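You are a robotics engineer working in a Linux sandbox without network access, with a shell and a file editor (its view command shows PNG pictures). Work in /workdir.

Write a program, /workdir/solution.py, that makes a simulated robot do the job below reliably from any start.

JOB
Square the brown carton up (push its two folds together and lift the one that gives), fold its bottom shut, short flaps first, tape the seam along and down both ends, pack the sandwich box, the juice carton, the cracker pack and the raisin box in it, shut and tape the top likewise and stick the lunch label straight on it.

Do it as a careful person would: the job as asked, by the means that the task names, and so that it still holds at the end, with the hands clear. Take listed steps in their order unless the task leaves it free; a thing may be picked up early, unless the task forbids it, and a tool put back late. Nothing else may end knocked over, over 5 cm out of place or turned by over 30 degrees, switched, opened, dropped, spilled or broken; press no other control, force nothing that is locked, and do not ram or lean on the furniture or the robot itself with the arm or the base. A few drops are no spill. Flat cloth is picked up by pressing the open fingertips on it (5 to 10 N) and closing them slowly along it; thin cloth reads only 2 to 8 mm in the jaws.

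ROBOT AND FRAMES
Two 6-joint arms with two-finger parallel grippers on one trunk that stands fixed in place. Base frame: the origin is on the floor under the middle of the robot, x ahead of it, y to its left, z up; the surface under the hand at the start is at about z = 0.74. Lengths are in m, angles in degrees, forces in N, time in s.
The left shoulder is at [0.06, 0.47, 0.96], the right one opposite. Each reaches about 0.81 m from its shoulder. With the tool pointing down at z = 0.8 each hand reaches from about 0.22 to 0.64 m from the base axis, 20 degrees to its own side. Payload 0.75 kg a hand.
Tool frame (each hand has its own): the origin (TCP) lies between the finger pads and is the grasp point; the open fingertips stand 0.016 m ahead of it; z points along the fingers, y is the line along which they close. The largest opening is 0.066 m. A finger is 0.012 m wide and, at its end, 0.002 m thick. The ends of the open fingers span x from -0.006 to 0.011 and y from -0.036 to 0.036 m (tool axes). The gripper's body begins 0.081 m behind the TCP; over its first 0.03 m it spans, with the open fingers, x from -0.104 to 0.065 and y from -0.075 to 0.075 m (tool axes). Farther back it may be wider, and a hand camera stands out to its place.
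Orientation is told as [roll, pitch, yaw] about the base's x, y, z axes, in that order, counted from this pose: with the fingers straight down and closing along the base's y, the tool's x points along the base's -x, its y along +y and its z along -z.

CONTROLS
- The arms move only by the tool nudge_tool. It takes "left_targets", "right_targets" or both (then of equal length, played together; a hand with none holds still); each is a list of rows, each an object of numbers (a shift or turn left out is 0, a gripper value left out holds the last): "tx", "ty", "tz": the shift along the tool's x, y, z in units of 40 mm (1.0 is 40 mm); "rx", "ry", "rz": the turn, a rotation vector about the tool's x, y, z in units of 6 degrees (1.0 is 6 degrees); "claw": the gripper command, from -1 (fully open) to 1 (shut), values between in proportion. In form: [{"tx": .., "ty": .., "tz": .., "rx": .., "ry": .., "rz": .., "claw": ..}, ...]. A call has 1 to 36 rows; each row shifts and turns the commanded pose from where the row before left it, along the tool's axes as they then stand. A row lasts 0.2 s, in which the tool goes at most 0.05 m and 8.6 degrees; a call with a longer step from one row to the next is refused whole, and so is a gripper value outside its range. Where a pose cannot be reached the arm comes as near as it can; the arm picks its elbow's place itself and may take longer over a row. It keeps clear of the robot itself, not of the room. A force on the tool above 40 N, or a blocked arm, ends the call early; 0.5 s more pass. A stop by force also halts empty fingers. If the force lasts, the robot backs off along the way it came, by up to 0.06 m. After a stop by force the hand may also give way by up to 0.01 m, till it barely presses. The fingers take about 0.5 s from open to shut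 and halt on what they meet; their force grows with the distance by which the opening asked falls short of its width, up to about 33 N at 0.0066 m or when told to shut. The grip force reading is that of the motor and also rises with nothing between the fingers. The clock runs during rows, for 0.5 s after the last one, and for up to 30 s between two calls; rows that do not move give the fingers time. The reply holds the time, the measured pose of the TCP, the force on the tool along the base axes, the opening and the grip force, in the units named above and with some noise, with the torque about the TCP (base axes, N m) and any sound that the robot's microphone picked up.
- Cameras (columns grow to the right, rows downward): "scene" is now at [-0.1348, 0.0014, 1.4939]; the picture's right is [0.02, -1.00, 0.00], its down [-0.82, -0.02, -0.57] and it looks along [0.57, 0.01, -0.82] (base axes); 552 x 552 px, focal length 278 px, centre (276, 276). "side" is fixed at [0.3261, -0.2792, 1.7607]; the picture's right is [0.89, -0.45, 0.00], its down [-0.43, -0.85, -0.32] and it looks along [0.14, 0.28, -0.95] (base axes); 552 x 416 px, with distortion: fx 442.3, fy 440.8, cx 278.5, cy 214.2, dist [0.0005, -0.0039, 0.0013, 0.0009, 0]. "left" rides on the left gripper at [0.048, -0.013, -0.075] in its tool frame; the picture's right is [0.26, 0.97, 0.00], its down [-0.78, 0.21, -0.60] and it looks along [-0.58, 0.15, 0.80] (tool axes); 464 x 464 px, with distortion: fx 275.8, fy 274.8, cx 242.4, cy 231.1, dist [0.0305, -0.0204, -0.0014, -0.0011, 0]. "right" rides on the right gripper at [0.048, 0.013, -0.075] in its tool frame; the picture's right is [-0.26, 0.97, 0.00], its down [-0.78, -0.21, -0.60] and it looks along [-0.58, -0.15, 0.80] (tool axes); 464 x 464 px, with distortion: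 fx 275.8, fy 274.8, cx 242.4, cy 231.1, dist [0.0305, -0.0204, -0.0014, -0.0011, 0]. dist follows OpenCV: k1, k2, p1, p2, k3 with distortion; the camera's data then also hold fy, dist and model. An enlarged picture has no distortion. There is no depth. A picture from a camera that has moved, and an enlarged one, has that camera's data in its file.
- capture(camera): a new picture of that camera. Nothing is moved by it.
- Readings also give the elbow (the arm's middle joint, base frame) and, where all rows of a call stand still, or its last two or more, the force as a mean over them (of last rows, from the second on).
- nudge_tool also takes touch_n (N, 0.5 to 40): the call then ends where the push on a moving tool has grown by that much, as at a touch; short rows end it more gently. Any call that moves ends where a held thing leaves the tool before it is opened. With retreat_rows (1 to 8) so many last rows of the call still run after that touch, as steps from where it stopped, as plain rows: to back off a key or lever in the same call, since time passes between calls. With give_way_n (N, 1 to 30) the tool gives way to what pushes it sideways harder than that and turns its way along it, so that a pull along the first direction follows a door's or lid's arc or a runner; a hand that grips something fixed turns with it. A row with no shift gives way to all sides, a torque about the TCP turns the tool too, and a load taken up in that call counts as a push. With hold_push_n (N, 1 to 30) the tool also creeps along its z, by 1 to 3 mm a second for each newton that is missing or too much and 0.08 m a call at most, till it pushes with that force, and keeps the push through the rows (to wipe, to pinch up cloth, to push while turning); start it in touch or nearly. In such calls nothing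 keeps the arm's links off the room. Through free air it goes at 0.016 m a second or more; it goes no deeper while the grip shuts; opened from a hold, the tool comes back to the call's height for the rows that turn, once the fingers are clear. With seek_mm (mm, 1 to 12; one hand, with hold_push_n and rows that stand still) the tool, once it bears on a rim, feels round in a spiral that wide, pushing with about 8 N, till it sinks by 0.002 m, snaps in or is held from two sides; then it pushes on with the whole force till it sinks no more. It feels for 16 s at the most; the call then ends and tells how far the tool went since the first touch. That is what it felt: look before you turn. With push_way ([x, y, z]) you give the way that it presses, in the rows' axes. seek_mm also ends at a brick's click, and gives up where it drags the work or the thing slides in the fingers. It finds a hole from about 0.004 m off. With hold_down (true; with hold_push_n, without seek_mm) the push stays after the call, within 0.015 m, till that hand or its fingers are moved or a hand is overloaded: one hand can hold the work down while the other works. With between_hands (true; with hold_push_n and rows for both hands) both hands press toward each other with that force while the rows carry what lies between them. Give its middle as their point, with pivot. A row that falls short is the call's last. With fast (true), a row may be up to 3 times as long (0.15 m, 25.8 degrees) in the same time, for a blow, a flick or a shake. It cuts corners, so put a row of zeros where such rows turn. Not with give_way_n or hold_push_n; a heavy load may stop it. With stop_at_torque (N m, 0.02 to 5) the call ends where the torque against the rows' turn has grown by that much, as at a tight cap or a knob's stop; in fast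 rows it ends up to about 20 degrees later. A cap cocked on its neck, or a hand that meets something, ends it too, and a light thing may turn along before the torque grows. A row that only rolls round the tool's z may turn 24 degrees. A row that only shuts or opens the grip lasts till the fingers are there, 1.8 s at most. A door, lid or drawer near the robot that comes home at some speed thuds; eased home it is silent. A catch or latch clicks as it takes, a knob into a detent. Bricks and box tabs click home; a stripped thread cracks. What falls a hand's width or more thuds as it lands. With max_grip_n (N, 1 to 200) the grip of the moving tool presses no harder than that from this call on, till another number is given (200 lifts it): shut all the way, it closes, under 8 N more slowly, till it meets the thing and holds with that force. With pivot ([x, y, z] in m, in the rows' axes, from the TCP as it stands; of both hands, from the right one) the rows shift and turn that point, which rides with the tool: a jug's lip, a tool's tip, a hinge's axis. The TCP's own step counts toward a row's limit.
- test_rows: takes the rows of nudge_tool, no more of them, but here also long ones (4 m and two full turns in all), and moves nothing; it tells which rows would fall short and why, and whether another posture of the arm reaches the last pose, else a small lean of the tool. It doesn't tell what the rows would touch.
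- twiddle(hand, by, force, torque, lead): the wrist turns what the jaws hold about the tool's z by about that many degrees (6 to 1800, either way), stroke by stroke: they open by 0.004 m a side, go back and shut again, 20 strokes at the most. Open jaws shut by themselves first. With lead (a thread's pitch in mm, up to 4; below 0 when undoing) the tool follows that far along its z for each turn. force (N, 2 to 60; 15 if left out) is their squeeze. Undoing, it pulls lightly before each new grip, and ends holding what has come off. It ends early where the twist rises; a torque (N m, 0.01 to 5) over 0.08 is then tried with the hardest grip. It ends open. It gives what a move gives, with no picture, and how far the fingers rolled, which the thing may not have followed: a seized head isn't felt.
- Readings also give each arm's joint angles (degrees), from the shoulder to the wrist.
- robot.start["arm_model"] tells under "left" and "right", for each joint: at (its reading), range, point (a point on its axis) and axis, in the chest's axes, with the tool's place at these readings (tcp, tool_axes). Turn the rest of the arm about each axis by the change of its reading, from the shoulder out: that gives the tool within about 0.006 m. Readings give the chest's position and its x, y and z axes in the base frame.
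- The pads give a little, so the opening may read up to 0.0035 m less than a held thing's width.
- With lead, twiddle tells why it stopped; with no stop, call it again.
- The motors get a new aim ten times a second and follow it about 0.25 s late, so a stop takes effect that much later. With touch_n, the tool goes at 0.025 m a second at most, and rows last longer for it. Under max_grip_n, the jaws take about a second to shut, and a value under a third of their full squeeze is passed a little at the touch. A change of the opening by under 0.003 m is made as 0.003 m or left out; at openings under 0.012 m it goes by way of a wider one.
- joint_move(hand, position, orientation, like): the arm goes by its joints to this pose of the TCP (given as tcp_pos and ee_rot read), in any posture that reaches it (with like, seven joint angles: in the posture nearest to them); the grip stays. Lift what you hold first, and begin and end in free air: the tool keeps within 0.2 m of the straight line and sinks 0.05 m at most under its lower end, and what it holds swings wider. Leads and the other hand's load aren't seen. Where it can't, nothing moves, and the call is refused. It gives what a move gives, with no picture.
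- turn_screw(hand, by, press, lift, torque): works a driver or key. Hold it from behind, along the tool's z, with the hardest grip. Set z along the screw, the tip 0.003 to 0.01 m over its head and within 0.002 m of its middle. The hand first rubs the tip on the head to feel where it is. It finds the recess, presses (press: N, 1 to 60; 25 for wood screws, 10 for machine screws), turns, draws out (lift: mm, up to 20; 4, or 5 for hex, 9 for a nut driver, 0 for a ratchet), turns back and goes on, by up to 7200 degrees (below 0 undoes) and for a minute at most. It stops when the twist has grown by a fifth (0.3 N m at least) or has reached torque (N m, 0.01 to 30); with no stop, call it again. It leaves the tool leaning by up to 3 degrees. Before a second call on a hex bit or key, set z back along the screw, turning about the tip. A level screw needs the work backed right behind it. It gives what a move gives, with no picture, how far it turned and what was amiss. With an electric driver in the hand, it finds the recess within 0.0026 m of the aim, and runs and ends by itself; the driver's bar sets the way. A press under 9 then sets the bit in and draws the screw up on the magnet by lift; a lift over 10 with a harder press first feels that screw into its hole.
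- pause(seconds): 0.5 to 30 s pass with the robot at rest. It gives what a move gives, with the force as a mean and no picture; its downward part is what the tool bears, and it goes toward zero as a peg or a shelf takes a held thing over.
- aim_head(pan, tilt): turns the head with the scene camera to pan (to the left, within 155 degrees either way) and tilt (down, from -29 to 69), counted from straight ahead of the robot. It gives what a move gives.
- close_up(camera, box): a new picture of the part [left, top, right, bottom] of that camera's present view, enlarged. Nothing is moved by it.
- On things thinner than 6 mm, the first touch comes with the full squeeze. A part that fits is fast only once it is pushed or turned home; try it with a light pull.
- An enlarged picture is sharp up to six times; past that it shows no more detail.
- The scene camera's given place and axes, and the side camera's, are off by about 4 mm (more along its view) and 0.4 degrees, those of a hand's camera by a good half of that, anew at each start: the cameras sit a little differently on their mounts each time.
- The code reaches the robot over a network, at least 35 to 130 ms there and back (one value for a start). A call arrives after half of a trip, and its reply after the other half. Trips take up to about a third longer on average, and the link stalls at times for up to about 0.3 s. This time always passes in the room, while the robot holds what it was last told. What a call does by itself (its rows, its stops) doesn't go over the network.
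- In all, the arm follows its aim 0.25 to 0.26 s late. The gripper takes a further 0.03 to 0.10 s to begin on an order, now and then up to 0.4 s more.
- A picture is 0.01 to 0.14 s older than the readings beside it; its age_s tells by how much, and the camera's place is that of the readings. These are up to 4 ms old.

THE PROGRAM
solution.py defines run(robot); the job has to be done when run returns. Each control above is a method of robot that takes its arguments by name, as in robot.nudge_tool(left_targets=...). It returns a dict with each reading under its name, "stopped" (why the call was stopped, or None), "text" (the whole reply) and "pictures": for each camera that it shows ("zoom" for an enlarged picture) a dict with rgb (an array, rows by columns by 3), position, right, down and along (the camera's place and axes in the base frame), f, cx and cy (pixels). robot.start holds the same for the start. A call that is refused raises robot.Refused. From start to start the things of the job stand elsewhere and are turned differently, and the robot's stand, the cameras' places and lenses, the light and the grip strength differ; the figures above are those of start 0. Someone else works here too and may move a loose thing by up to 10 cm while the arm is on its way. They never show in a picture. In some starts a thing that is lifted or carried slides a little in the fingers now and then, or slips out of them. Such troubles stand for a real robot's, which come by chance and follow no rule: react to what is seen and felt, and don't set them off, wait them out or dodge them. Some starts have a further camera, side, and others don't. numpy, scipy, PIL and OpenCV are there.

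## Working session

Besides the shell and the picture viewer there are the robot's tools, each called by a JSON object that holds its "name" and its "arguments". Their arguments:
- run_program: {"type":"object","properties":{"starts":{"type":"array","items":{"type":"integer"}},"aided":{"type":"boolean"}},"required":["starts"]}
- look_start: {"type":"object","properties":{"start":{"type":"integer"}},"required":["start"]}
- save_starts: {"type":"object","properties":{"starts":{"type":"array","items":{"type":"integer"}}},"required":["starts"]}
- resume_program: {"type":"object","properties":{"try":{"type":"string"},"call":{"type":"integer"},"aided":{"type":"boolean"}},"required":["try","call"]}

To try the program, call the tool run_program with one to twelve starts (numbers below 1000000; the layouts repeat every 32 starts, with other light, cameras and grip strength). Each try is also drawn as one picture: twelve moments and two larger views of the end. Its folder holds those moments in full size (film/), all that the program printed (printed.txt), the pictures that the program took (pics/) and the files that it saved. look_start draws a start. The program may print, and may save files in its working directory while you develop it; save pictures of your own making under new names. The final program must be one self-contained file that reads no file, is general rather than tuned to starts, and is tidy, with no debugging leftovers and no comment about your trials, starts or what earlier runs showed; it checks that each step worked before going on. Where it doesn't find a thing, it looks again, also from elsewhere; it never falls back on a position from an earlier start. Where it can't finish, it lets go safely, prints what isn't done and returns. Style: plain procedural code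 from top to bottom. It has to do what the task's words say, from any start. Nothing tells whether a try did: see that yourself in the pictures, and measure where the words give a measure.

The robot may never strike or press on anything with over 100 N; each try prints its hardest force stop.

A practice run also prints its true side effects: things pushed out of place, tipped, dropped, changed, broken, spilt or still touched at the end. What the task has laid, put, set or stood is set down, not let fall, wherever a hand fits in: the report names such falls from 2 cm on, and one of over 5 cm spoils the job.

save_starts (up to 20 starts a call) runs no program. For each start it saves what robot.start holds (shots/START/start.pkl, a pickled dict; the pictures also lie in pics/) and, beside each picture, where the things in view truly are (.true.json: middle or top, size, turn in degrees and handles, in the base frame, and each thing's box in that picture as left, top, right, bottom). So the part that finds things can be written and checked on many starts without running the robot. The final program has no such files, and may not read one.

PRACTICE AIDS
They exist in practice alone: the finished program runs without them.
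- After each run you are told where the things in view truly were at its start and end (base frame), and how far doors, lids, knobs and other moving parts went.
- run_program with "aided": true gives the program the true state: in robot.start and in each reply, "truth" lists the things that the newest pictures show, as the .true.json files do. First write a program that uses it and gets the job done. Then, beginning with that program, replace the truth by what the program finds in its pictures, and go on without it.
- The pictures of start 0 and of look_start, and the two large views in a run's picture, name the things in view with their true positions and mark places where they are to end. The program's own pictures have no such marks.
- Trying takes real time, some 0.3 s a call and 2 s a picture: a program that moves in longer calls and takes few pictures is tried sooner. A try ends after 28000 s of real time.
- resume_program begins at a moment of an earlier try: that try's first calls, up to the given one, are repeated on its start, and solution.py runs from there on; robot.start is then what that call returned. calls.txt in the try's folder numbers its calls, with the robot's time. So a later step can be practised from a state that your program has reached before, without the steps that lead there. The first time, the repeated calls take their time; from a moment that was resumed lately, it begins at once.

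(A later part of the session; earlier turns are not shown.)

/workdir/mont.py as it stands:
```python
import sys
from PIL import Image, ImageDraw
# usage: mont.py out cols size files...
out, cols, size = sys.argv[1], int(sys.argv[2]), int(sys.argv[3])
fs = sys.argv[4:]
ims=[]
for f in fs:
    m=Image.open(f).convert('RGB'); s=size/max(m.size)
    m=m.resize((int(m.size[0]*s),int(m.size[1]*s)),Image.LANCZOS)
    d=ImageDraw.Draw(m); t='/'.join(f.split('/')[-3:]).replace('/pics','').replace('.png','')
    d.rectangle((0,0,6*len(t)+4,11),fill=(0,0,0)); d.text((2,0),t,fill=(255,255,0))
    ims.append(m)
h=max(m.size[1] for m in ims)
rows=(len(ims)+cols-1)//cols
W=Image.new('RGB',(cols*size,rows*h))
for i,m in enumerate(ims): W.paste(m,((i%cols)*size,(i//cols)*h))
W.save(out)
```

View /workdir/v/a.png

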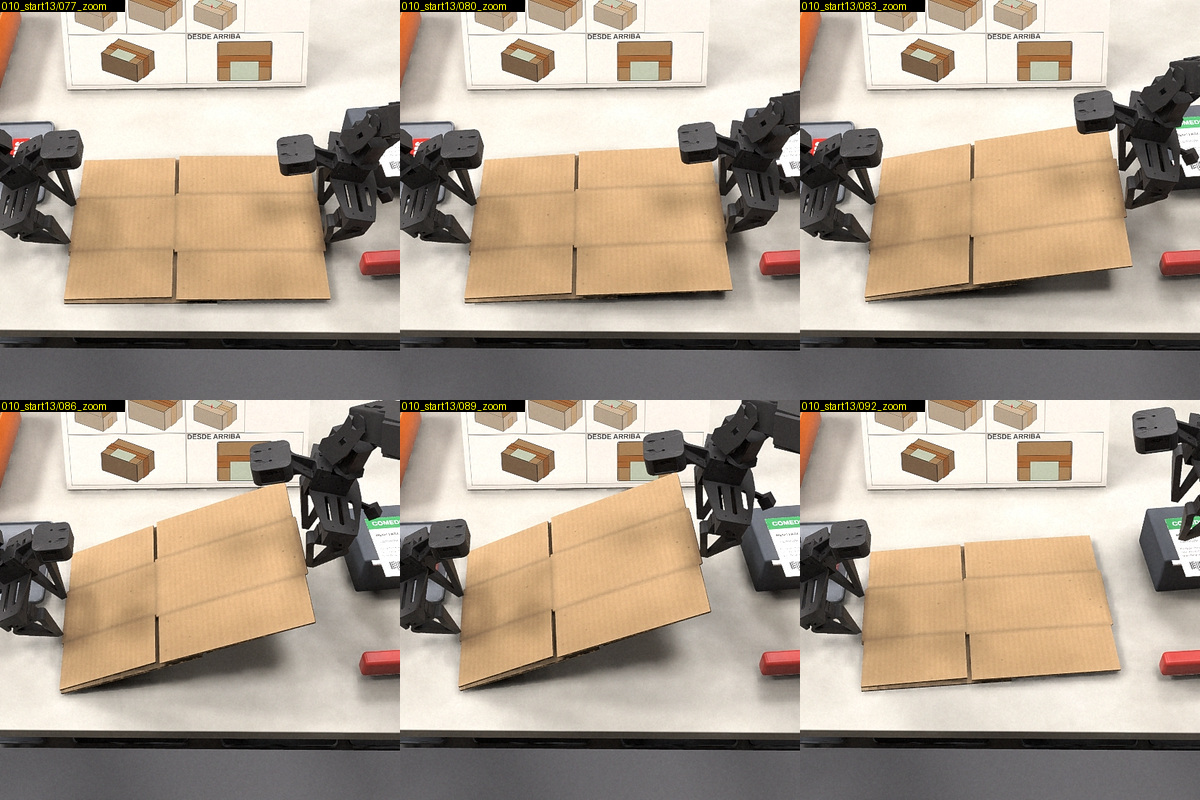

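```bash
cd /workdir && ls -la && cat dev.py && cat mk.sh lg.sh zz.sh
```

```text
total 300
drwxr-xr-x 10 agent agent   4096 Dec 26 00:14 .
drwxr-xr-x 22 root  root    4096 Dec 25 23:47 ..
drwxr-xr-x  2 agent agent   4096 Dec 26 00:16 __pycache__
-rw-r--r--  1 agent agent 152197 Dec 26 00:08 cal1.pkl
-rw-r--r--  1 agent agent   1072 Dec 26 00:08 cal1.py
-rw-r--r--  1 agent agent   2826 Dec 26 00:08 cal2.py
-rw-r--r--  1 agent agent   2083 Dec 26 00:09 cal3.py
-rw-r--r--  1 agent agent    743 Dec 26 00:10 cal4.py
drwxr-xr-x  2 agent agent   4096 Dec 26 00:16 ck
-rw-r--r--  1 agent agent   3709 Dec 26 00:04 ck_a.pkl
-rw-r--r--  1 agent agent   2153 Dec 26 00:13 dev.py
-rw-r--r--  1 agent agent    656 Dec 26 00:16 exp.py
-rw-r--r--  1 agent agent   1112 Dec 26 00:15 give.py
-rw-r--r--  1 agent agent   1344 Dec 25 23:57 kin.py
-rwxr-xr-x  1 agent agent     67 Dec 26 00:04 lg.sh
-rw-r--r--  1 agent agent   3001 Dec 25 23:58 lib0.py
-rw-r--r--  1 agent agent   5589 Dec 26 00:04 lib1.py
-rwxr-xr-x  1 agent agent    112 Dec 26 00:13 mk.sh
-rw-r--r--  1 agent agent    680 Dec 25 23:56 mont.py
drwxr-xr-x  2 agent agent   4096 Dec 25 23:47 pics
drwxr-xr-x 13 agent agent   4096 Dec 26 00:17 runs
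drwxr-xr-x 18 agent agent   4096 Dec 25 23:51 shots
-rw-r--r--  1 agent agent  28958 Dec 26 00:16 solution.py
drwxr-xr-x  2 agent agent   4096 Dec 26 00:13 src
drwxr-xr-x  3 agent agent   4096 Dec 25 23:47 start0
drwxr-xr-x  2 agent agent   4096 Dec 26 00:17 v
-rw-r--r--  1 agent agent   4200 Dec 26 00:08 vis0.py
-rwxr-xr-x  1 agent agent    299 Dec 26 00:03 zz.sh


# ---- development helpers
import pickle, json, time, traceback, warnings
warnings.filterwarnings('ignore')
np.set_printoptions(precision=4, suppress=True, linewidth=200)
_log=[]; TR={}
def note(*a):
    if not _log: _log.append(open('log.txt','w',buffering=1))
    _log[0].write(f"[{S.get('n',0)}] "+' '.join(map(str,a))+'\n')
_call=call
def call(name,**k):
    S['n']=S.get('n',0)+1
    r=_call(name,**k); _truth(r)
    if r.get('stopped'): note('STOP',r['stopped'][:130] if 'as much as was asked' not in r['stopped'] else 'touch')
    for line in r.get('text','').split('\n'):
        if 'sound' in line or 'heard' in line or 'microphone' in line: note(line[:150])
    if name in('nudge_tool','pause','joint_move'): S.setdefault('rec',[]).append((S['n'],dict(S['sent']),{k:v for k,v in r.items() if k not in('text','pictures','truth')}))
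    return r
def _truth(r):
    t=r.get('truth')
    if t:
        for x in (t['things'] if isinstance(t,dict) else t): TR[x['name'].replace('brown carton ','')]=dict(x,n=S.get('n',0))
def st(*hs):
    for h in hs or HANDS:
        p,R=pose_of(h); a=aim_of(h)
        note(f" {h[0]} p{p.round(3)} d{((p-a[0])*1000).round(1)} a{norm(rotvec(R.T@a[1])):.1f} F{force_on(h)} w{width_of(h)} q{np.round(read_joints(h)).astype(int)}")
def tr(tag=''):
    c=TR.get('brown carton',{}); n=max(x['n'] for x in TR.values())
    s=' '.join(f"{''.join(w[0] for w in k.split())}={t['now']:.0f}" for k,t in sorted(TR.items()) if 'now' in t and t['n']>=n-1)
    note(f"{tag} c{c.get('centre')} y{c.get('yaw')} t{c.get('tilt')} {s}")
def look(P,half=0.25,tag='',full=True):
    if full: call('capture',camera='scene')
    c=head_picture(np.array(P,float),half)
    if TR: tr(tag)
    return c
def save(name,**x):
    S.update(x); pickle.dump(({k:v for k,v in S.items() if k not in('robot','rec')},TR),open('/workdir/ck/'+name+'.pkl','wb')); note('CK',name)
def load(robot,name):
    s,t=pickle.load(open('/workdir/ck/'+name+'.pkl','rb')); S.update(s); TR.update(t); S['robot']=robot
def run(robot):
    try: main(robot)
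    except Exception: note(traceback.format_exc()[-900:])
    pickle.dump(S.get('rec'),open('rec.pkl','wb'))
#!/bin/bash
cd /workdir; cat src/[0-8]*.py dev.py ${1:-exp.py} > solution.py; python3 -m py_compile solution.py
d=$(ls -d /workdir/runs/* | tail -1); cut -c1-${1:-220} $d/log.txt
#!/bin/bash
# zz.sh cols size sel : montage of the newest run's non-start pictures; sel = sed range on the list
d=$(ls -d runs/* | tail -1); rm -f v/a.png
fs=$(ls $d/pics/*.png | grep -v -e 000_ | grep -E "${4:-zoom|left|right}" | sed -n "${3:-1,\$}p")
python3 mont.py v/a.png ${1:-3} ${2:-450} $fs
```

```bash
cd /workdir && cat src/00_base.py
```

```text
"""Square up, tape, pack, shut and label a lunch carton with two arms."""
import cv2
import numpy as np
from scipy.ndimage import map_coordinates
from scipy.spatial.transform import Rotation

X, Y, Z = np.eye(3)
TABLE = 0.74
HANDS = ("left", "right")
SIDE = {"left": -1, "right": 1}
S = {}  # what the program knows: readings, commands, calibration


class Trouble(Exception):
    """A step cannot be done."""


# ---------------------------------------------------------------- geometry

def sind(a):
    return np.sin(np.radians(a))


def cosd(a):
    return np.cos(np.radians(a))


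def atand(y, x):
    return np.degrees(np.arctan2(y, x))


def wrap(a, period=360):
    return (a + period / 2) % period - period / 2


def norm(v):
    return float(np.linalg.norm(v))


def unit(v):
    return np.asarray(v, float) / norm(v)


def vec(*v):
    return np.array(v, float)


def rx(a):
    c, s = cosd(a), sind(a)
    return np.array([[1, 0, 0], [0, c, -s], [0, s, c]])


def ry(a):
    c, s = cosd(a), sind(a)
    return np.array([[c, 0, s], [0, 1, 0], [-s, 0, c]])


def rz(a):
    c, s = cosd(a), sind(a)
    return np.array([[c, -s, 0], [s, c, 0], [0, 0, 1]])


def turn(rotvec):
    return Rotation.from_rotvec(rotvec, degrees=True).as_matrix()


def rotvec(R):
    return Rotation.from_matrix(R).as_rotvec(degrees=True)


def heading(azimuth, tilt=90):
    """A direction at this azimuth, tilted this far from straight down."""
    return vec(cosd(azimuth) * sind(tilt), sind(azimuth) * sind(tilt), -cosd(tilt))


def axes(z, x=None, y=None):
    """Tool axes with the fingers along z, and x or y as near as can be to the given one."""
    z = unit(z)
    if y is not None:
        x = np.cross(y, z)
    x = unit(x - z * np.dot(x, z))
    return np.column_stack([x, np.cross(z, x), z])


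def tip_at(point, R):
    """The tool pose that has the fingertips at this point."""
    return point - 0.016 * R[:, 2], R


def blend(a, b, t):
    return a[0] + (b[0] - a[0]) * t, a[1] @ turn(rotvec(a[1].T @ b[1]) * t)


def compose(a, b):
    return a[0] + a[1] @ b[0], a[1] @ b[1]


def inverse(a):
    return -a[1].T @ a[0], a[1].T


def shifted(pose, by):
    return pose[0] + by, pose[1]


# -------------------------------------------------------------- kinematics

DOWN = np.diag([-1.0, 1.0, -1.0])
Q_LOW = vec(-175, -104, 2, -175, -105, -175)
Q_HIGH = vec(175, 70, 178, 175, 126, 175)
UPPER_ARM = vec(0.05955, 0, 0.3)
FOREARM, HAND = 0.3, 0.1997
SAG = vec(0, 0.11, 0.09, 0.5, 0.2, 0.5)  # degrees per N m of the arm's own weight
FRICTION = vec(0.08, 0.66, 0.4, 0.14, 0.18, 0.12)  # degrees by which a moving joint trails


def shoulder(hand):
    return vec(0.06, -0.47 * SIDE[hand], 0.96)


def bearing(hand, point):
    d = point - shoulder(hand)
    return atand(d[1], d[0])


def links(hand, q):
    """The joints' axes and places, and the tool's pose."""
    s = SIDE[hand]
    waist = rz(s * q[0])
    upper = waist @ ry(q[1])
    fore = upper @ ry(q[2])
    fork = fore @ rz(s * q[3])
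    R = fork @ ry(q[4]) @ rz(s * q[5])
    top = shoulder(hand)
    elbow = top + upper @ UPPER_ARM
    wrist = elbow + FOREARM * fore[:, 2]
    axis = np.array([s * Z, waist[:, 1], waist[:, 1], s * fore[:, 2], fork[:, 1], s * R[:, 2]])
    return axis, np.array([top, top, elbow, wrist, wrist, wrist]), (wrist + HAND * R[:, 2], R)


def forward(hand, q):
    return links(hand, q)[2]


def postures(hand, pose, margin=0.0):
    """The sets of joint angles that reach this pose."""
    s = SIDE[hand]
    d = pose[0] - HAND * pose[1][:, 2] - shoulder(hand)
    upper = norm(UPPER_ARM)
    c = (d @ d - upper ** 2 - FOREARM ** 2) / (2 * upper * FOREARM)
    if abs(c) > 1:
        return []
    bend, crook, swing = np.degrees(np.arccos(c)), atand(UPPER_ARM[0], UPPER_ARM[2]), atand(d[1], d[0])
    lift = atand(np.hypot(d[0], d[1]), d[2]) - atand(FOREARM * sind(bend), upper + FOREARM * c) - crook
    M = (rz(swing) @ ry(lift + bend + crook)).T @ pose[1]
    pitch = np.degrees(np.arccos(np.clip(M[2, 2], -1, 1)))
    both = [vec(s * swing, lift, bend + crook, s * atand(f * M[1, 2], f * M[0, 2]), f * pitch,
                s * atand(f * M[2, 1], -f * M[2, 0])) for f in (1, -1)]
    return [q for q in both if np.all(q > Q_LOW + margin) and np.all(q < Q_HIGH - margin)]


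def nearest_posture(hand, pose, like):
    found = postures(hand, pose)
    if not found:
        raise Trouble(f"the {hand} hand cannot reach {np.round(pose[0], 3)}")
    return min(found, key=lambda q: np.abs(q - like).sum())


def droop(hand, q):
    """How far the joints give way under the arm's weight and its load."""
    axis, at, (p, R) = links(hand, q)
    top, elbow, wrist = at[1], at[2], at[3]
    masses = [(1, 0.8, top + 0.75 * (elbow - top)), (2, 1.11, elbow + 0.49 * (wrist - elbow)),
              (4, 0.53, wrist + 0.058 * R[:, 2]), (5, 0.59, wrist + R @ vec(-0.024, 0, 0.112))]
    torque = np.zeros(6)
    for last, mass, centre in masses:
        torque[:last + 1] += (np.cross(centre - at, -9.81 * mass * Z) * axis).sum(1)[:last + 1]
    mass, centre = S["load"][hand]
    return SAG * torque + GIVE * (np.cross(p + R @ centre - at, -9.81 * mass * Z) * axis).sum(1)


GIVE = vec(0.3, 0.2, 0.2, 1.5, 1.0, 1.5)  # degrees per N m from outside


# ------------------------------------------------------------------ motion

def call(name, **arguments):
    reply = getattr(S["robot"], name)(**arguments)
    if "left_tcp_pos" in reply:
        S["reading"] = reply
    return reply


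def read_joints(hand):
    return np.delete(S["reading"][hand + "_joint angles"], 2)


def read_pose(hand):
    r = S["reading"]
    return np.array(r[hand + "_tcp_pos"]), Rotation.from_euler("xyz", r[hand + "_ee_rot"], degrees=True).as_matrix() @ DOWN


def corrected(hand, q, pose, offset):
    """A pose as read, put right by the offsets of the joints."""
    return compose(compose(forward(hand, q + offset), inverse(forward(hand, q))), pose)


def pose_of(hand):
    """Where the tool truly is."""
    return corrected(hand, read_joints(hand), read_pose(hand), S["offset"][hand])


def aim_of(hand):
    """Where the tool was last meant to be."""
    return forward(hand, S["aim"][hand])


def width_of(hand):
    return S["reading"][hand + "_gripper_width"]


def force_on(hand):
    return np.array(S["reading"][hand + "_ft_force"])


def begin(robot):
    S.update(robot=robot, reading=robot.start, aim={}, sent={}, lean={}, load={}, offset={}, mount={}, trim={},
             head=np.zeros(6), view=None)
    for hand in HANDS:
        S["offset"][hand], S["mount"][hand], S["trim"][hand] = np.zeros(6), np.zeros(6), np.zeros(6)
        S["load"][hand] = (0.0, np.zeros(3))
        take_stock(hand, read_pose(hand))


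def take_stock(hand, sent):
    """Start afresh from where the arm has come to rest."""
    S["aim"][hand] = read_joints(hand) + S["offset"][hand]
    S["sent"][hand], S["lean"][hand] = sent, np.zeros(6)


def command_for(hand, q):
    """The joint command that brings the arm truly to q, against sag and friction."""
    S["lean"][hand] = np.clip(S["lean"][hand] + (q - S["aim"][hand]) / 0.15, -1, 1)
    S["aim"][hand] = q
    order = q - S["offset"][hand] - droop(hand, q) + FRICTION * S["lean"][hand] + S["trim"][hand]
    return np.clip(order, Q_LOW + 0.2, Q_HIGH - 0.2)


def swing(hand, pose, like=None):
    """Go through free air by the joints."""
    q = nearest_posture(hand, pose, S["aim"][hand] if like is None else like)
    order = command_for(hand, q)
    p, R = forward(hand, order)
    angles = Rotation.from_matrix(R @ DOWN).as_euler("xyz", degrees=True)
    reply = call("joint_move", hand=hand, position=p.tolist(), orientation=angles.tolist(),
                 like=np.insert(order, 2, 0).tolist())
    S["sent"][hand] = (p, R)
    if reply["stopped"]:
        take_stock(hand, read_pose(hand))
    return reply["stopped"]


def row_count(a, b, speed, spin):
    return int(np.ceil(max(norm(b[0] - a[0]) / speed, norm(rotvec(a[1].T @ b[1])) / spin) / 0.2 - 1e-6))


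def move(left=None, right=None, speed=0.12, spin=32, rest=0, grip=None, **options):
    """Take one hand or both through these poses on straight lines; returns why it stopped early, if it did."""
    ways = {h: [w] if isinstance(w, tuple) else list(w) for h, w in zip(HANDS, (left, right)) if w is not None}
    steps = {h: [] for h in ways}
    last = {h: aim_of(h) for h in ways}
    for goals in zip(*ways.values()):
        n = max([1] + [row_count(last[h], g, speed, spin) for h, g in zip(ways, goals)])
        for h, g in zip(ways, goals):
            steps[h] += [blend(last[h], g, (k + 1) / n) for k in range(n)]
            last[h] = g
    joints = {}
    for h in ways:
        joints[h] = [S["aim"][h]]
        for pose in steps[h] + [last[h]] * rest:
            joints[h].append(nearest_posture(h, pose, joints[h][-1]))
    return play({h: qs[1:] for h, qs in joints.items()}, grip or {}, options)


def play(joints, grip, options):
    orders = {h: [forward(h, command_for(h, q)) for q in qs] for h, qs in joints.items()}
    lines = {h: [S["sent"][h]] for h in orders}
    for goals in zip(*orders.values()):
        n = max([1] + [row_count(lines[h][-1], g, 0.24, 42) for h, g in zip(orders, goals)])
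        for h, g in zip(orders, goals):
            lines[h] += [blend(lines[h][-1], g, (k + 1) / n) for k in range(n)]
    total = len(next(iter(lines.values()))) - 1
    for first in range(0, total, 36):
        parts = {h: line[first:first + 37] for h, line in lines.items()}
        targets = {h + "_targets": [as_row(a, b, grip.get(h)) for a, b in zip(part, part[1:])] for h, part in parts.items()}
        stopped = call("nudge_tool", **targets, **options)["stopped"]
        for h, part in parts.items():
            S["sent"][h] = part[-1]
            if stopped:
                take_stock(h, place_on_line(part, read_pose(h)) if "row's line" in stopped else read_pose(h))
        if stopped:
            return stopped
    return None


def as_row(a, b, opening):
    step = np.r_[a[1].T @ (b[0] - a[0]) / 0.04, rotvec(a[1].T @ b[1]) / 6]
    row = dict(zip(("tx", "ty", "tz", "rx", "ry", "rz"), step.tolist()))
    if opening is not None:
        row["claw"] = float(np.clip(1 - 2 * opening / 0.066, -1, 1))
    return row


def place_on_line(line, pose):
    spots = [blend(a, b, t) for a, b in zip(line, line[1:]) for t in np.linspace(0, 1, 13)]
    return min(spots, key=lambda c: norm(c[0] - pose[0]) + 0.001 * norm(rotvec(c[1].T @ pose[1])))


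def go(hand, way, grip=None, **options):
    return move(**{hand: way}, grip=None if grip is None else {hand: grip}, **options)


def step(hand, by, **options):
    return go(hand, shifted(aim_of(hand), by), **options)


def jaws(hand, opening, rows=3, **options):
    """Open or shut the fingers to this width; returns the width they have come to."""
    call("nudge_tool", **{hand + "_targets": [as_row(S["sent"][hand], S["sent"][hand], opening)] * rows}, **options)
    return width_of(hand)
```

```bash
cd /workdir && cat src/10_vision.py src/20_flat.py && cat exp.py
```

```text
# ----------------------------------------------------------------- cameras

CORNERS = np.array([[i, j, k] for i in (0, 1) for j in (0, 1) for k in (0, 1)], float)
LENS = vec(0.048, 0, -0.075)  # about where a hand's camera sits in its tool frame


def project(cam, points):
    d = np.asarray(points, float) - cam["position"]
    depth = np.maximum(d @ cam["along"], 0.01)
    x, y = d @ cam["right"] / depth, d @ cam["down"] / depth
    if cam.get("dist") is not None:
        k1, k2, p1, p2, _ = cam["dist"]
        r = np.minimum(x * x + y * y, 1.5)
        gain = 1 + k1 * r + k2 * r * r
        x, y = x * gain + 2 * p1 * x * y + p2 * (r + 2 * x * x), y * gain + p1 * (r + 2 * y * y) + 2 * p2 * x * y
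    return np.stack([cam["cx"] + cam["f"] * x, cam["cy"] + cam.get("fy", cam["f"]) * y], -1)


def ray(cam, pixels):
    pixels = np.asarray(pixels, float)
    x = x0 = (pixels[..., 0] - cam["cx"]) / cam["f"]
    y = y0 = (pixels[..., 1] - cam["cy"]) / cam.get("fy", cam["f"])
    if cam.get("dist") is not None:
        k1, k2, p1, p2, _ = cam["dist"]
        for _ in range(3):
            r = x * x + y * y
            gain = 1 + k1 * r + k2 * r * r
            x, y = (x0 - 2 * p1 * x * y - p2 * (r + 2 * x * x)) / gain, (y0 - p1 * (r + 2 * y * y) - 2 * p2 * x * y) / gain
    return np.multiply.outer(x, cam["right"]) + np.multiply.outer(y, cam["down"]) + cam["along"]


def on_level(cam, pixels, z):
    d = ray(cam, pixels)
    return cam["position"] + d * ((z - cam["position"][2]) / d[..., 2])[..., None]


def carried(cam, by):
    """The camera, moved by a rigid motion."""
    turned = {k: by[1] @ cam[k] for k in ("right", "down", "along")}
    return dict(cam, position=by[0] + by[1] @ cam["position"], **turned)


def remounted(cam, error):
    """The camera, shifted and turned in its own axes."""
    A = np.column_stack([cam["right"], cam["down"], cam["along"]])
    R = turn(A @ error[3:])
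    return carried(cam, (cam["position"] - R @ cam["position"] + A @ error[:3], R))


def hand_camera(raw, offset, mount):
    hand, q = raw["hand"], raw["joints"]
    return remounted(carried(raw, compose(forward(hand, q + offset), inverse(forward(hand, q)))), mount)


def raw_hand_picture(hand):
    picture = call("capture", camera=hand)["pictures"][hand]
    return dict(picture, hand=hand, joints=read_joints(hand))


def hand_picture(hand):
    return hand_camera(raw_hand_picture(hand), S["offset"][hand], S["mount"][hand])


def aim_head(pan, tilt):
    call("aim_head", pan=pan, tilt=tilt)
    S["view"] = call("capture", camera="scene")["pictures"]["scene"]


def raw_head_picture(point, radius):
    view = S["view"]
    half = int(np.clip(radius * view["f"] / ((point - view["position"]) @ view["along"]), 20, 270))
    u, v = np.clip(project(view, point), half, np.array(view["rgb"].shape[1::-1]) - half).astype(int).tolist()
    return call("close_up", camera="scene", box=[u - half, v - half, u + half, v + half])["pictures"]["zoom"]


def head_picture(point, radius):
    """An enlarged picture from the head of what lies round this point."""
    return remounted(raw_head_picture(point, radius), S["head"])


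def shades(cam):
    """Per pixel: how far red outweighs blue, how far it outweighs green, and the brightness."""
    if "shades" not in cam:
        f = cv2.GaussianBlur(cam["rgb"].astype(np.float32), (0, 0), 0.7)
        total = f.sum(2) + 12
        cam["shades"] = (f[..., 0] - f[..., 2]) / total, (f[..., 0] - f[..., 1]) / total, total / 3
    return cam["shades"]


def slab(origin, a, b, c):
    return origin + CORNERS @ np.array([a, b, c])


def cover(cam, solids):
    """The pixels that these convex solids take up."""
    mask = np.zeros(cam["rgb"].shape[:2], np.uint8)
    for solid in solids:
        hull = cv2.convexHull(np.clip(np.round((project(cam, solid) - 0.5) * 8), -3e4, 3e4).astype(np.int32))
        cv2.fillConvexPoly(mask, hull, 1, shift=3)
    return mask > 0


def grown(mask, by):
    kernel = cv2.getStructuringElement(cv2.MORPH_ELLIPSE, (2 * abs(by) + 1,) * 2)
    return (cv2.dilate if by > 0 else cv2.erode)(mask.astype(np.uint8), kernel) > 0


def outline(cam, solids, spacing=5):
    """Points on the outline of the solids: a function that gives them in space, their pixels and their normals."""
    height, width = cam["rgb"].shape[:2]
    sides, owner, share, normals = [], [], [], []
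    for k, corners in enumerate(project(cam, solids)):
        hull = cv2.convexHull(corners.astype(np.float32), returnPoints=False).ravel()
        a = corners[hull]
        d = np.roll(a, -1, 0) - a
        length = np.linalg.norm(d, axis=1) + 1e-9
        n = np.c_[d[:, 1], -d[:, 0]] / length[:, None]
        n *= np.sign(((a - corners.mean(0)) * n).sum(1))[:, None]
        sides.append((n, (a * n).sum(1)))
        for i, count in enumerate((np.minimum(length, 600) / spacing).astype(int)):
            owner += [(k, hull[i], hull[(i + 1) % len(hull)])] * count
            share += [(j + 0.5) / count for j in range(count)]
            normals += [n[i]] * count
    owner, share, normals = np.array(owner, int).reshape(-1, 3), np.array(share)[:, None], np.array(normals).reshape(-1, 2)

    def in_space(s):
        return s[owner[:, 0], owner[:, 1]] * (1 - share) + s[owner[:, 0], owner[:, 2]] * share

    pixels = project(cam, in_space(solids))
    keep = (pixels.min(1) > 3) & (pixels[:, 0] < width - 3) & (pixels[:, 1] < height - 3)
    for k, (n, reach) in enumerate(sides):
        keep &= (((pixels + 0.4 * normals) @ n.T - reach).max(1) > 0) | (owner[:, 0] == k)
    owner, share = owner[keep], share[keep]
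    return in_space, pixels[keep], normals[keep]


def edge_offsets(inside, usable, pixels, normals, reach):
    """How far along each normal `inside` turns negative, and whether it does so within reach."""
    s = np.arange(-reach - 3, reach + 3.01, 0.5)
    at = pixels[:, None] + normals[:, None] * s[None, :, None] - 0.5
    at = [at[..., 1], at[..., 0]]
    v = map_coordinates(inside, at, order=1, mode="nearest")
    ok = map_coordinates(usable.astype(np.float32), at, order=1) > 0.9
    here, there = v[:, 6:-7], v[:, 7:-6]
    edge = (here > 0) & (there <= 0) & (v[:, :-13] > 0) & (v[:, 13:] < 0) & ok[:, :-13] & ok[:, 13:] & ok[:, 6:-7]
    offset = s[6:-7] + 0.5 * here / np.maximum(here - there, 1e-6)
    best = np.arange(len(v)), np.where(edge, np.abs(offset), 1e3).argmin(1)
    return offset[best], edge[best]


def fit_outlines(views, start, spread, reaches, mean=None):
    """Adjust numbers till model outlines lie on the edges seen.

    A view is (model, inside, usable, numbers): model(x) gives a camera and solids and depends on x[numbers].
    Returns the numbers and, per view, the share and the count of outline points that found their edge.
    """
    x, spread = np.array(start, float), np.array(spread, float)
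    mean = x.copy() if mean is None else mean
    for reach in reaches:
        blocks = []
        for model, inside, usable, numbers in views:
            in_space, pixels, normals = outline(*model(x))
            offset, found = edge_offsets(inside, usable, pixels, normals, reach)
            slopes = np.zeros((len(pixels), len(x)))
            for i in numbers:
                cam, solids = model(x + np.eye(len(x))[i] * spread[i] / 100)
                slopes[:, i] = ((project(cam, in_space(solids)) - pixels) * normals).sum(1) * 100
            blocks.append((slopes[found], offset[found], usable[pixels[:, 1].astype(int), pixels[:, 0].astype(int)].sum()))
        J, r, d = np.vstack([b[0] for b in blocks]), np.concatenate([b[1] for b in blocks]), np.zeros(len(x))
        for _ in range(8):
            w = 1 / (1 + ((r - J @ d) / max(0.8, reach / 6)) ** 2) ** 2 / 9
            d = np.linalg.solve(J.T @ (J * w[:, None]) + np.eye(len(x)), J.T @ (w * r) - (x - mean) / spread)
        x += d * spread
    hits = np.array([(np.abs(offset - slopes @ d) < 1.8).sum() for slopes, offset, _ in blocks])
    return x, hits / np.maximum([b[2] for b in blocks], 1), hits


def card_colour(cam, solids):
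    """`inside` and `usable` for brown card, from the colours on and round the solids."""
    warm, red, light = shades(cam)
    body = cover(cam, solids)
    on = body & (light > 0.45 * np.percentile(light, 85))
    if on.sum() < 50:
        return np.full(warm.shape, -1, np.float32), np.zeros(warm.shape, bool)
    level = np.median(light[on])
    around = grown(body, 30) & ~body & (light > 0.9 * level)
    plain = np.percentile(warm[around], 30) if around.any() else 0.03
    card = max(np.median(warm[on]), plain + 0.05)
    return warm - (card + plain) / 2, (light > 0.4 * level) & (red < np.median(red[on]) + 0.09)


def plan_view(cam, centre, half, z, scale):
    """The picture redrawn from above for things at height z, and the place of each of its pixels."""
    dy, dx = np.meshgrid(np.arange(half[1], -half[1], -scale), np.arange(half[0], -half[0], -scale))
    places = np.dstack([centre[0] + dx, centre[1] + dy, np.full_like(dx, z)])
    at = (project(cam, places) - 0.5).astype(np.float32)
    return {"rgb": cv2.remap(cam["rgb"], at[..., 0], at[..., 1], cv2.INTER_LINEAR)}, places


def blobs(mask, least):
    count, labels, stats, _ = cv2.connectedComponentsWithStats(mask.astype(np.uint8), connectivity=4)
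    order = sorted(range(1, count), key=lambda k: -stats[k, cv2.CC_STAT_AREA])
    return [labels == k for k in order if stats[k, cv2.CC_STAT_AREA] >= least]


def bounding_box(points):
    """Middle, long side, short side and the long side's direction of the least rectangle round these places."""
    (x, y), (a, b), angle = cv2.minAreaRect((points[:, :2] * 1000).astype(np.float32))
    return vec(x, y, 0) / 1000, max(a, b) / 1000, min(a, b) / 1000, angle if a >= b else angle + 90


# ------------------------------------------- the flat carton and calibration

LONG, SHORT, HIGH, FLAP, CARD = 0.21, 0.15, 0.101, 0.077, 0.004
PARKED = {h: (vec(0.22, -0.42 * SIDE[h], 1.1), DOWN) for h in HANDS}
UPRIGHT = vec(0, 0, 90, 0, 90, 0)  # a posture with the forearm unrolled


def flat_solids(x, y, yaw):
    """The flat carton round its middle; yaw is the direction from its left fold to its right one."""
    short, long, solids = vec(SHORT, 0, 0.0052), vec(LONG, 0, 0), []
    for start, along, half in ((vec(-0.18, 0, 0), long, 0.1275), (vec(0.03, 0, 0), short, 0.1235),
                               (vec(-0.18, 0, CARD), short, 0.1235), (vec(-0.03, 0, 0.0092), long, 0.1275)):
        solids.append(slab(start - HIGH / 2 * Y, along, HIGH * Y, CARD * Z))
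        solids.append(slab(start + 0.003 * X - half * Y, along - 0.006 * X, 2 * half * Y, CARD * Z))
    return np.array(solids) @ rz(yaw).T + vec(x, y, TABLE)


def rough_flat_carton(cam):
    """The flat carton as the largest even brown rectangle on the table."""
    plan, places = plan_view(cam, vec(0.42, -0.03), (0.32, 0.42), TABLE + 0.01, 0.003)
    warm, red, light = shades(plan)
    bright = light > 0.75 * np.percentile(light, 90)
    table = np.percentile(warm[bright], 25)
    best = None
    for step_up in (0.04, 0.07, 0.1):
        brown = (warm > table + step_up) & (red < 0.72 * warm + 0.02) & (light > 0.5 * np.percentile(light, 90))
        brown = grown(grown(grown(brown, 2), -14), 12)
        for blob in blobs(brown, 3000)[:2]:
            middle, a, b, angle = bounding_box(places[blob])
            miss = abs(a - 0.357) + abs(b - 0.252)
            if best is None or miss < best[0]:
                best = miss, vec(middle[0], middle[1], wrap(angle + 90, 180) - 90)
    return best[1] if best and best[0] < 0.14 else None


def find_flat_carton():
    for _ in range(3):
        raw = raw_head_picture(vec(0.42, -0.03, TABLE), 0.36)
        cam = remounted(raw, S["head"])
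        guess = rough_flat_carton(cam)
        if guess is not None:
            view = (lambda x: (cam, flat_solids(*x)), *card_colour(cam, flat_solids(*guess)), range(3))
            x, share, _ = fit_outlines([view], guess, (0.03, 0.03, 10), (30, 20, 10, 5, 3))
            if share[0] > 0.3:
                return x, raw
        park(*HANDS)
    raise Trouble("the flat carton is not to be seen")


def park(*hands):
    for hand in hands:
        swing(hand, PARKED[hand], UPRIGHT)


def calibration_poses(hand, middle):
    """Well-spread postures of the wrist from which the hand's camera has the whole carton in view."""
    s = SIDE[hand]
    sight = vec(-0.44, -0.19 * s, 0.88)
    options = []
    for azimuth in range(-180, 180, 30):
        for tilt in (15, 35, 50):
            way = heading(bearing(hand, middle) + azimuth, tilt)
            for roll in range(0, 360, 45):
                R = axes(way, x=Z + 0.01 * X) @ rz(roll) @ axes(sight, x=X).T
                pose = (middle - 0.4 * way - R @ LENS, R)
                if 0.2 < pose[0][0] < 0.5 and pose[0][2] > 0.92 and s * pose[0][1] < 0.1 and R[2, 2] < 0.1:
                    options += [(q, pose) for q in postures(hand, pose, 8) if abs(q[3]) < 100 and abs(q[4]) > 20 and q[2] > 40]
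    chosen = []
    for wish in ((0, 80, 0), (70, 60, 90), (40, -45, 60), (-20, 60, 140), (-70, 50, -30), (0, 45, -120)):
        chosen.append(min(options, key=lambda o: norm((o[0][3:] - wish) * (1, 1.3, 0.6))))
    return chosen


def calibrate():
    """Find the offsets of the joints and of the cameras by looking at the flat carton with all of them."""
    park(*HANDS)
    aim_head(0, 50)
    flat, raw = find_flat_carton()
    shots = {}
    for hand in HANDS + HANDS:
        if hand in shots:
            continue
        pictures = []
        for q, pose in calibration_poses(hand, vec(flat[0], flat[1], TABLE)):
            swing(hand, pose, q)
            call("pause", seconds=0.5)
            pictures.append(raw_hand_picture(hand))
        park(hand)
        before, (flat, raw) = flat, find_flat_carton()
        if norm((flat - before) * (1, 1, 0.003)) < 0.004:
            shots[hand] = (flat, raw, pictures)
    if len(shots) < 2:
        raise Trouble("the carton does not lie still")
    solve_calibration(shots)


def solve_calibration(shots):
    spread = np.r_[[0.004] * 3, [0.4] * 3, np.tile(np.r_[0.02, 0.02, 3, 1, 0.5, 0.5, 3, 1.5, 3, [0.0023] * 3, [0.25] * 3], 2)]
    start, views = np.zeros(36), []
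    for k, (hand, (flat, raw, pictures)) in zip((6, 21), shots.items()):
        start[k:k + 3] = flat
        solids = flat_solids(*flat)
        views.append((lambda x, k=k, raw=raw: (remounted(raw, x[:6]), flat_solids(*x[k:k + 3])),
                      *card_colour(raw, solids), [*range(6), *range(k, k + 3)]))
        for p in pictures:
            views.append((lambda x, k=k, p=p: (hand_camera(p, x[k + 3:k + 9], x[k + 9:k + 15]), flat_solids(*x[k:k + 3])),
                          *card_colour(p, solids), range(k, k + 15)))
    x, share, _ = fit_outlines(views, start, spread, (40, 30, 18, 10, 5, 3, 3))
    if np.median(share) < 0.5:
        raise Trouble("the cameras do not agree about the carton")
    S["head"] = x[:6]
    for k, hand in zip((6, 21), shots):
        S["offset"][hand], S["mount"][hand] = x[k + 3:k + 9], x[k + 9:k + 15]
        S["aim"][hand] = S["aim"][hand] + S["offset"][hand]
    note("calibrated", x[:6], x[6:21], x[21:], share)
def main(robot):
    load(robot,'b'); flat=S['flat']
    M=vec(flat[0],flat[1],TABLE); u=heading(flat[2])
    step('left',0.003*Z); st('left')
    move(shifted(aim_of('left'),0.008*u),shifted(aim_of('right'),-0.012*u),speed=0.03); st()
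    look(M+0.05*Z,0.28)
    p0,RR=aim_of('right')
    def arc(a): return (p0+0.15*((cosd(a)-1)*u+sind(a)*Z),RR)
    for a0,a1 in ((0,10),(10,30),(30,60),(60,85)):
        go('right',[arc(a) for a in np.linspace(a0,a1,6)[1:]],speed=0.05); st()
        look(M+0.05*Z,0.28,a1)
    save('a')
    step('right',0.1*u+0.02*Z,speed=0.05)
    look(M+0.05*Z,0.28,'free')
    call('pause',seconds=5)
    look(M+0.05*Z,0.28,'free')
```

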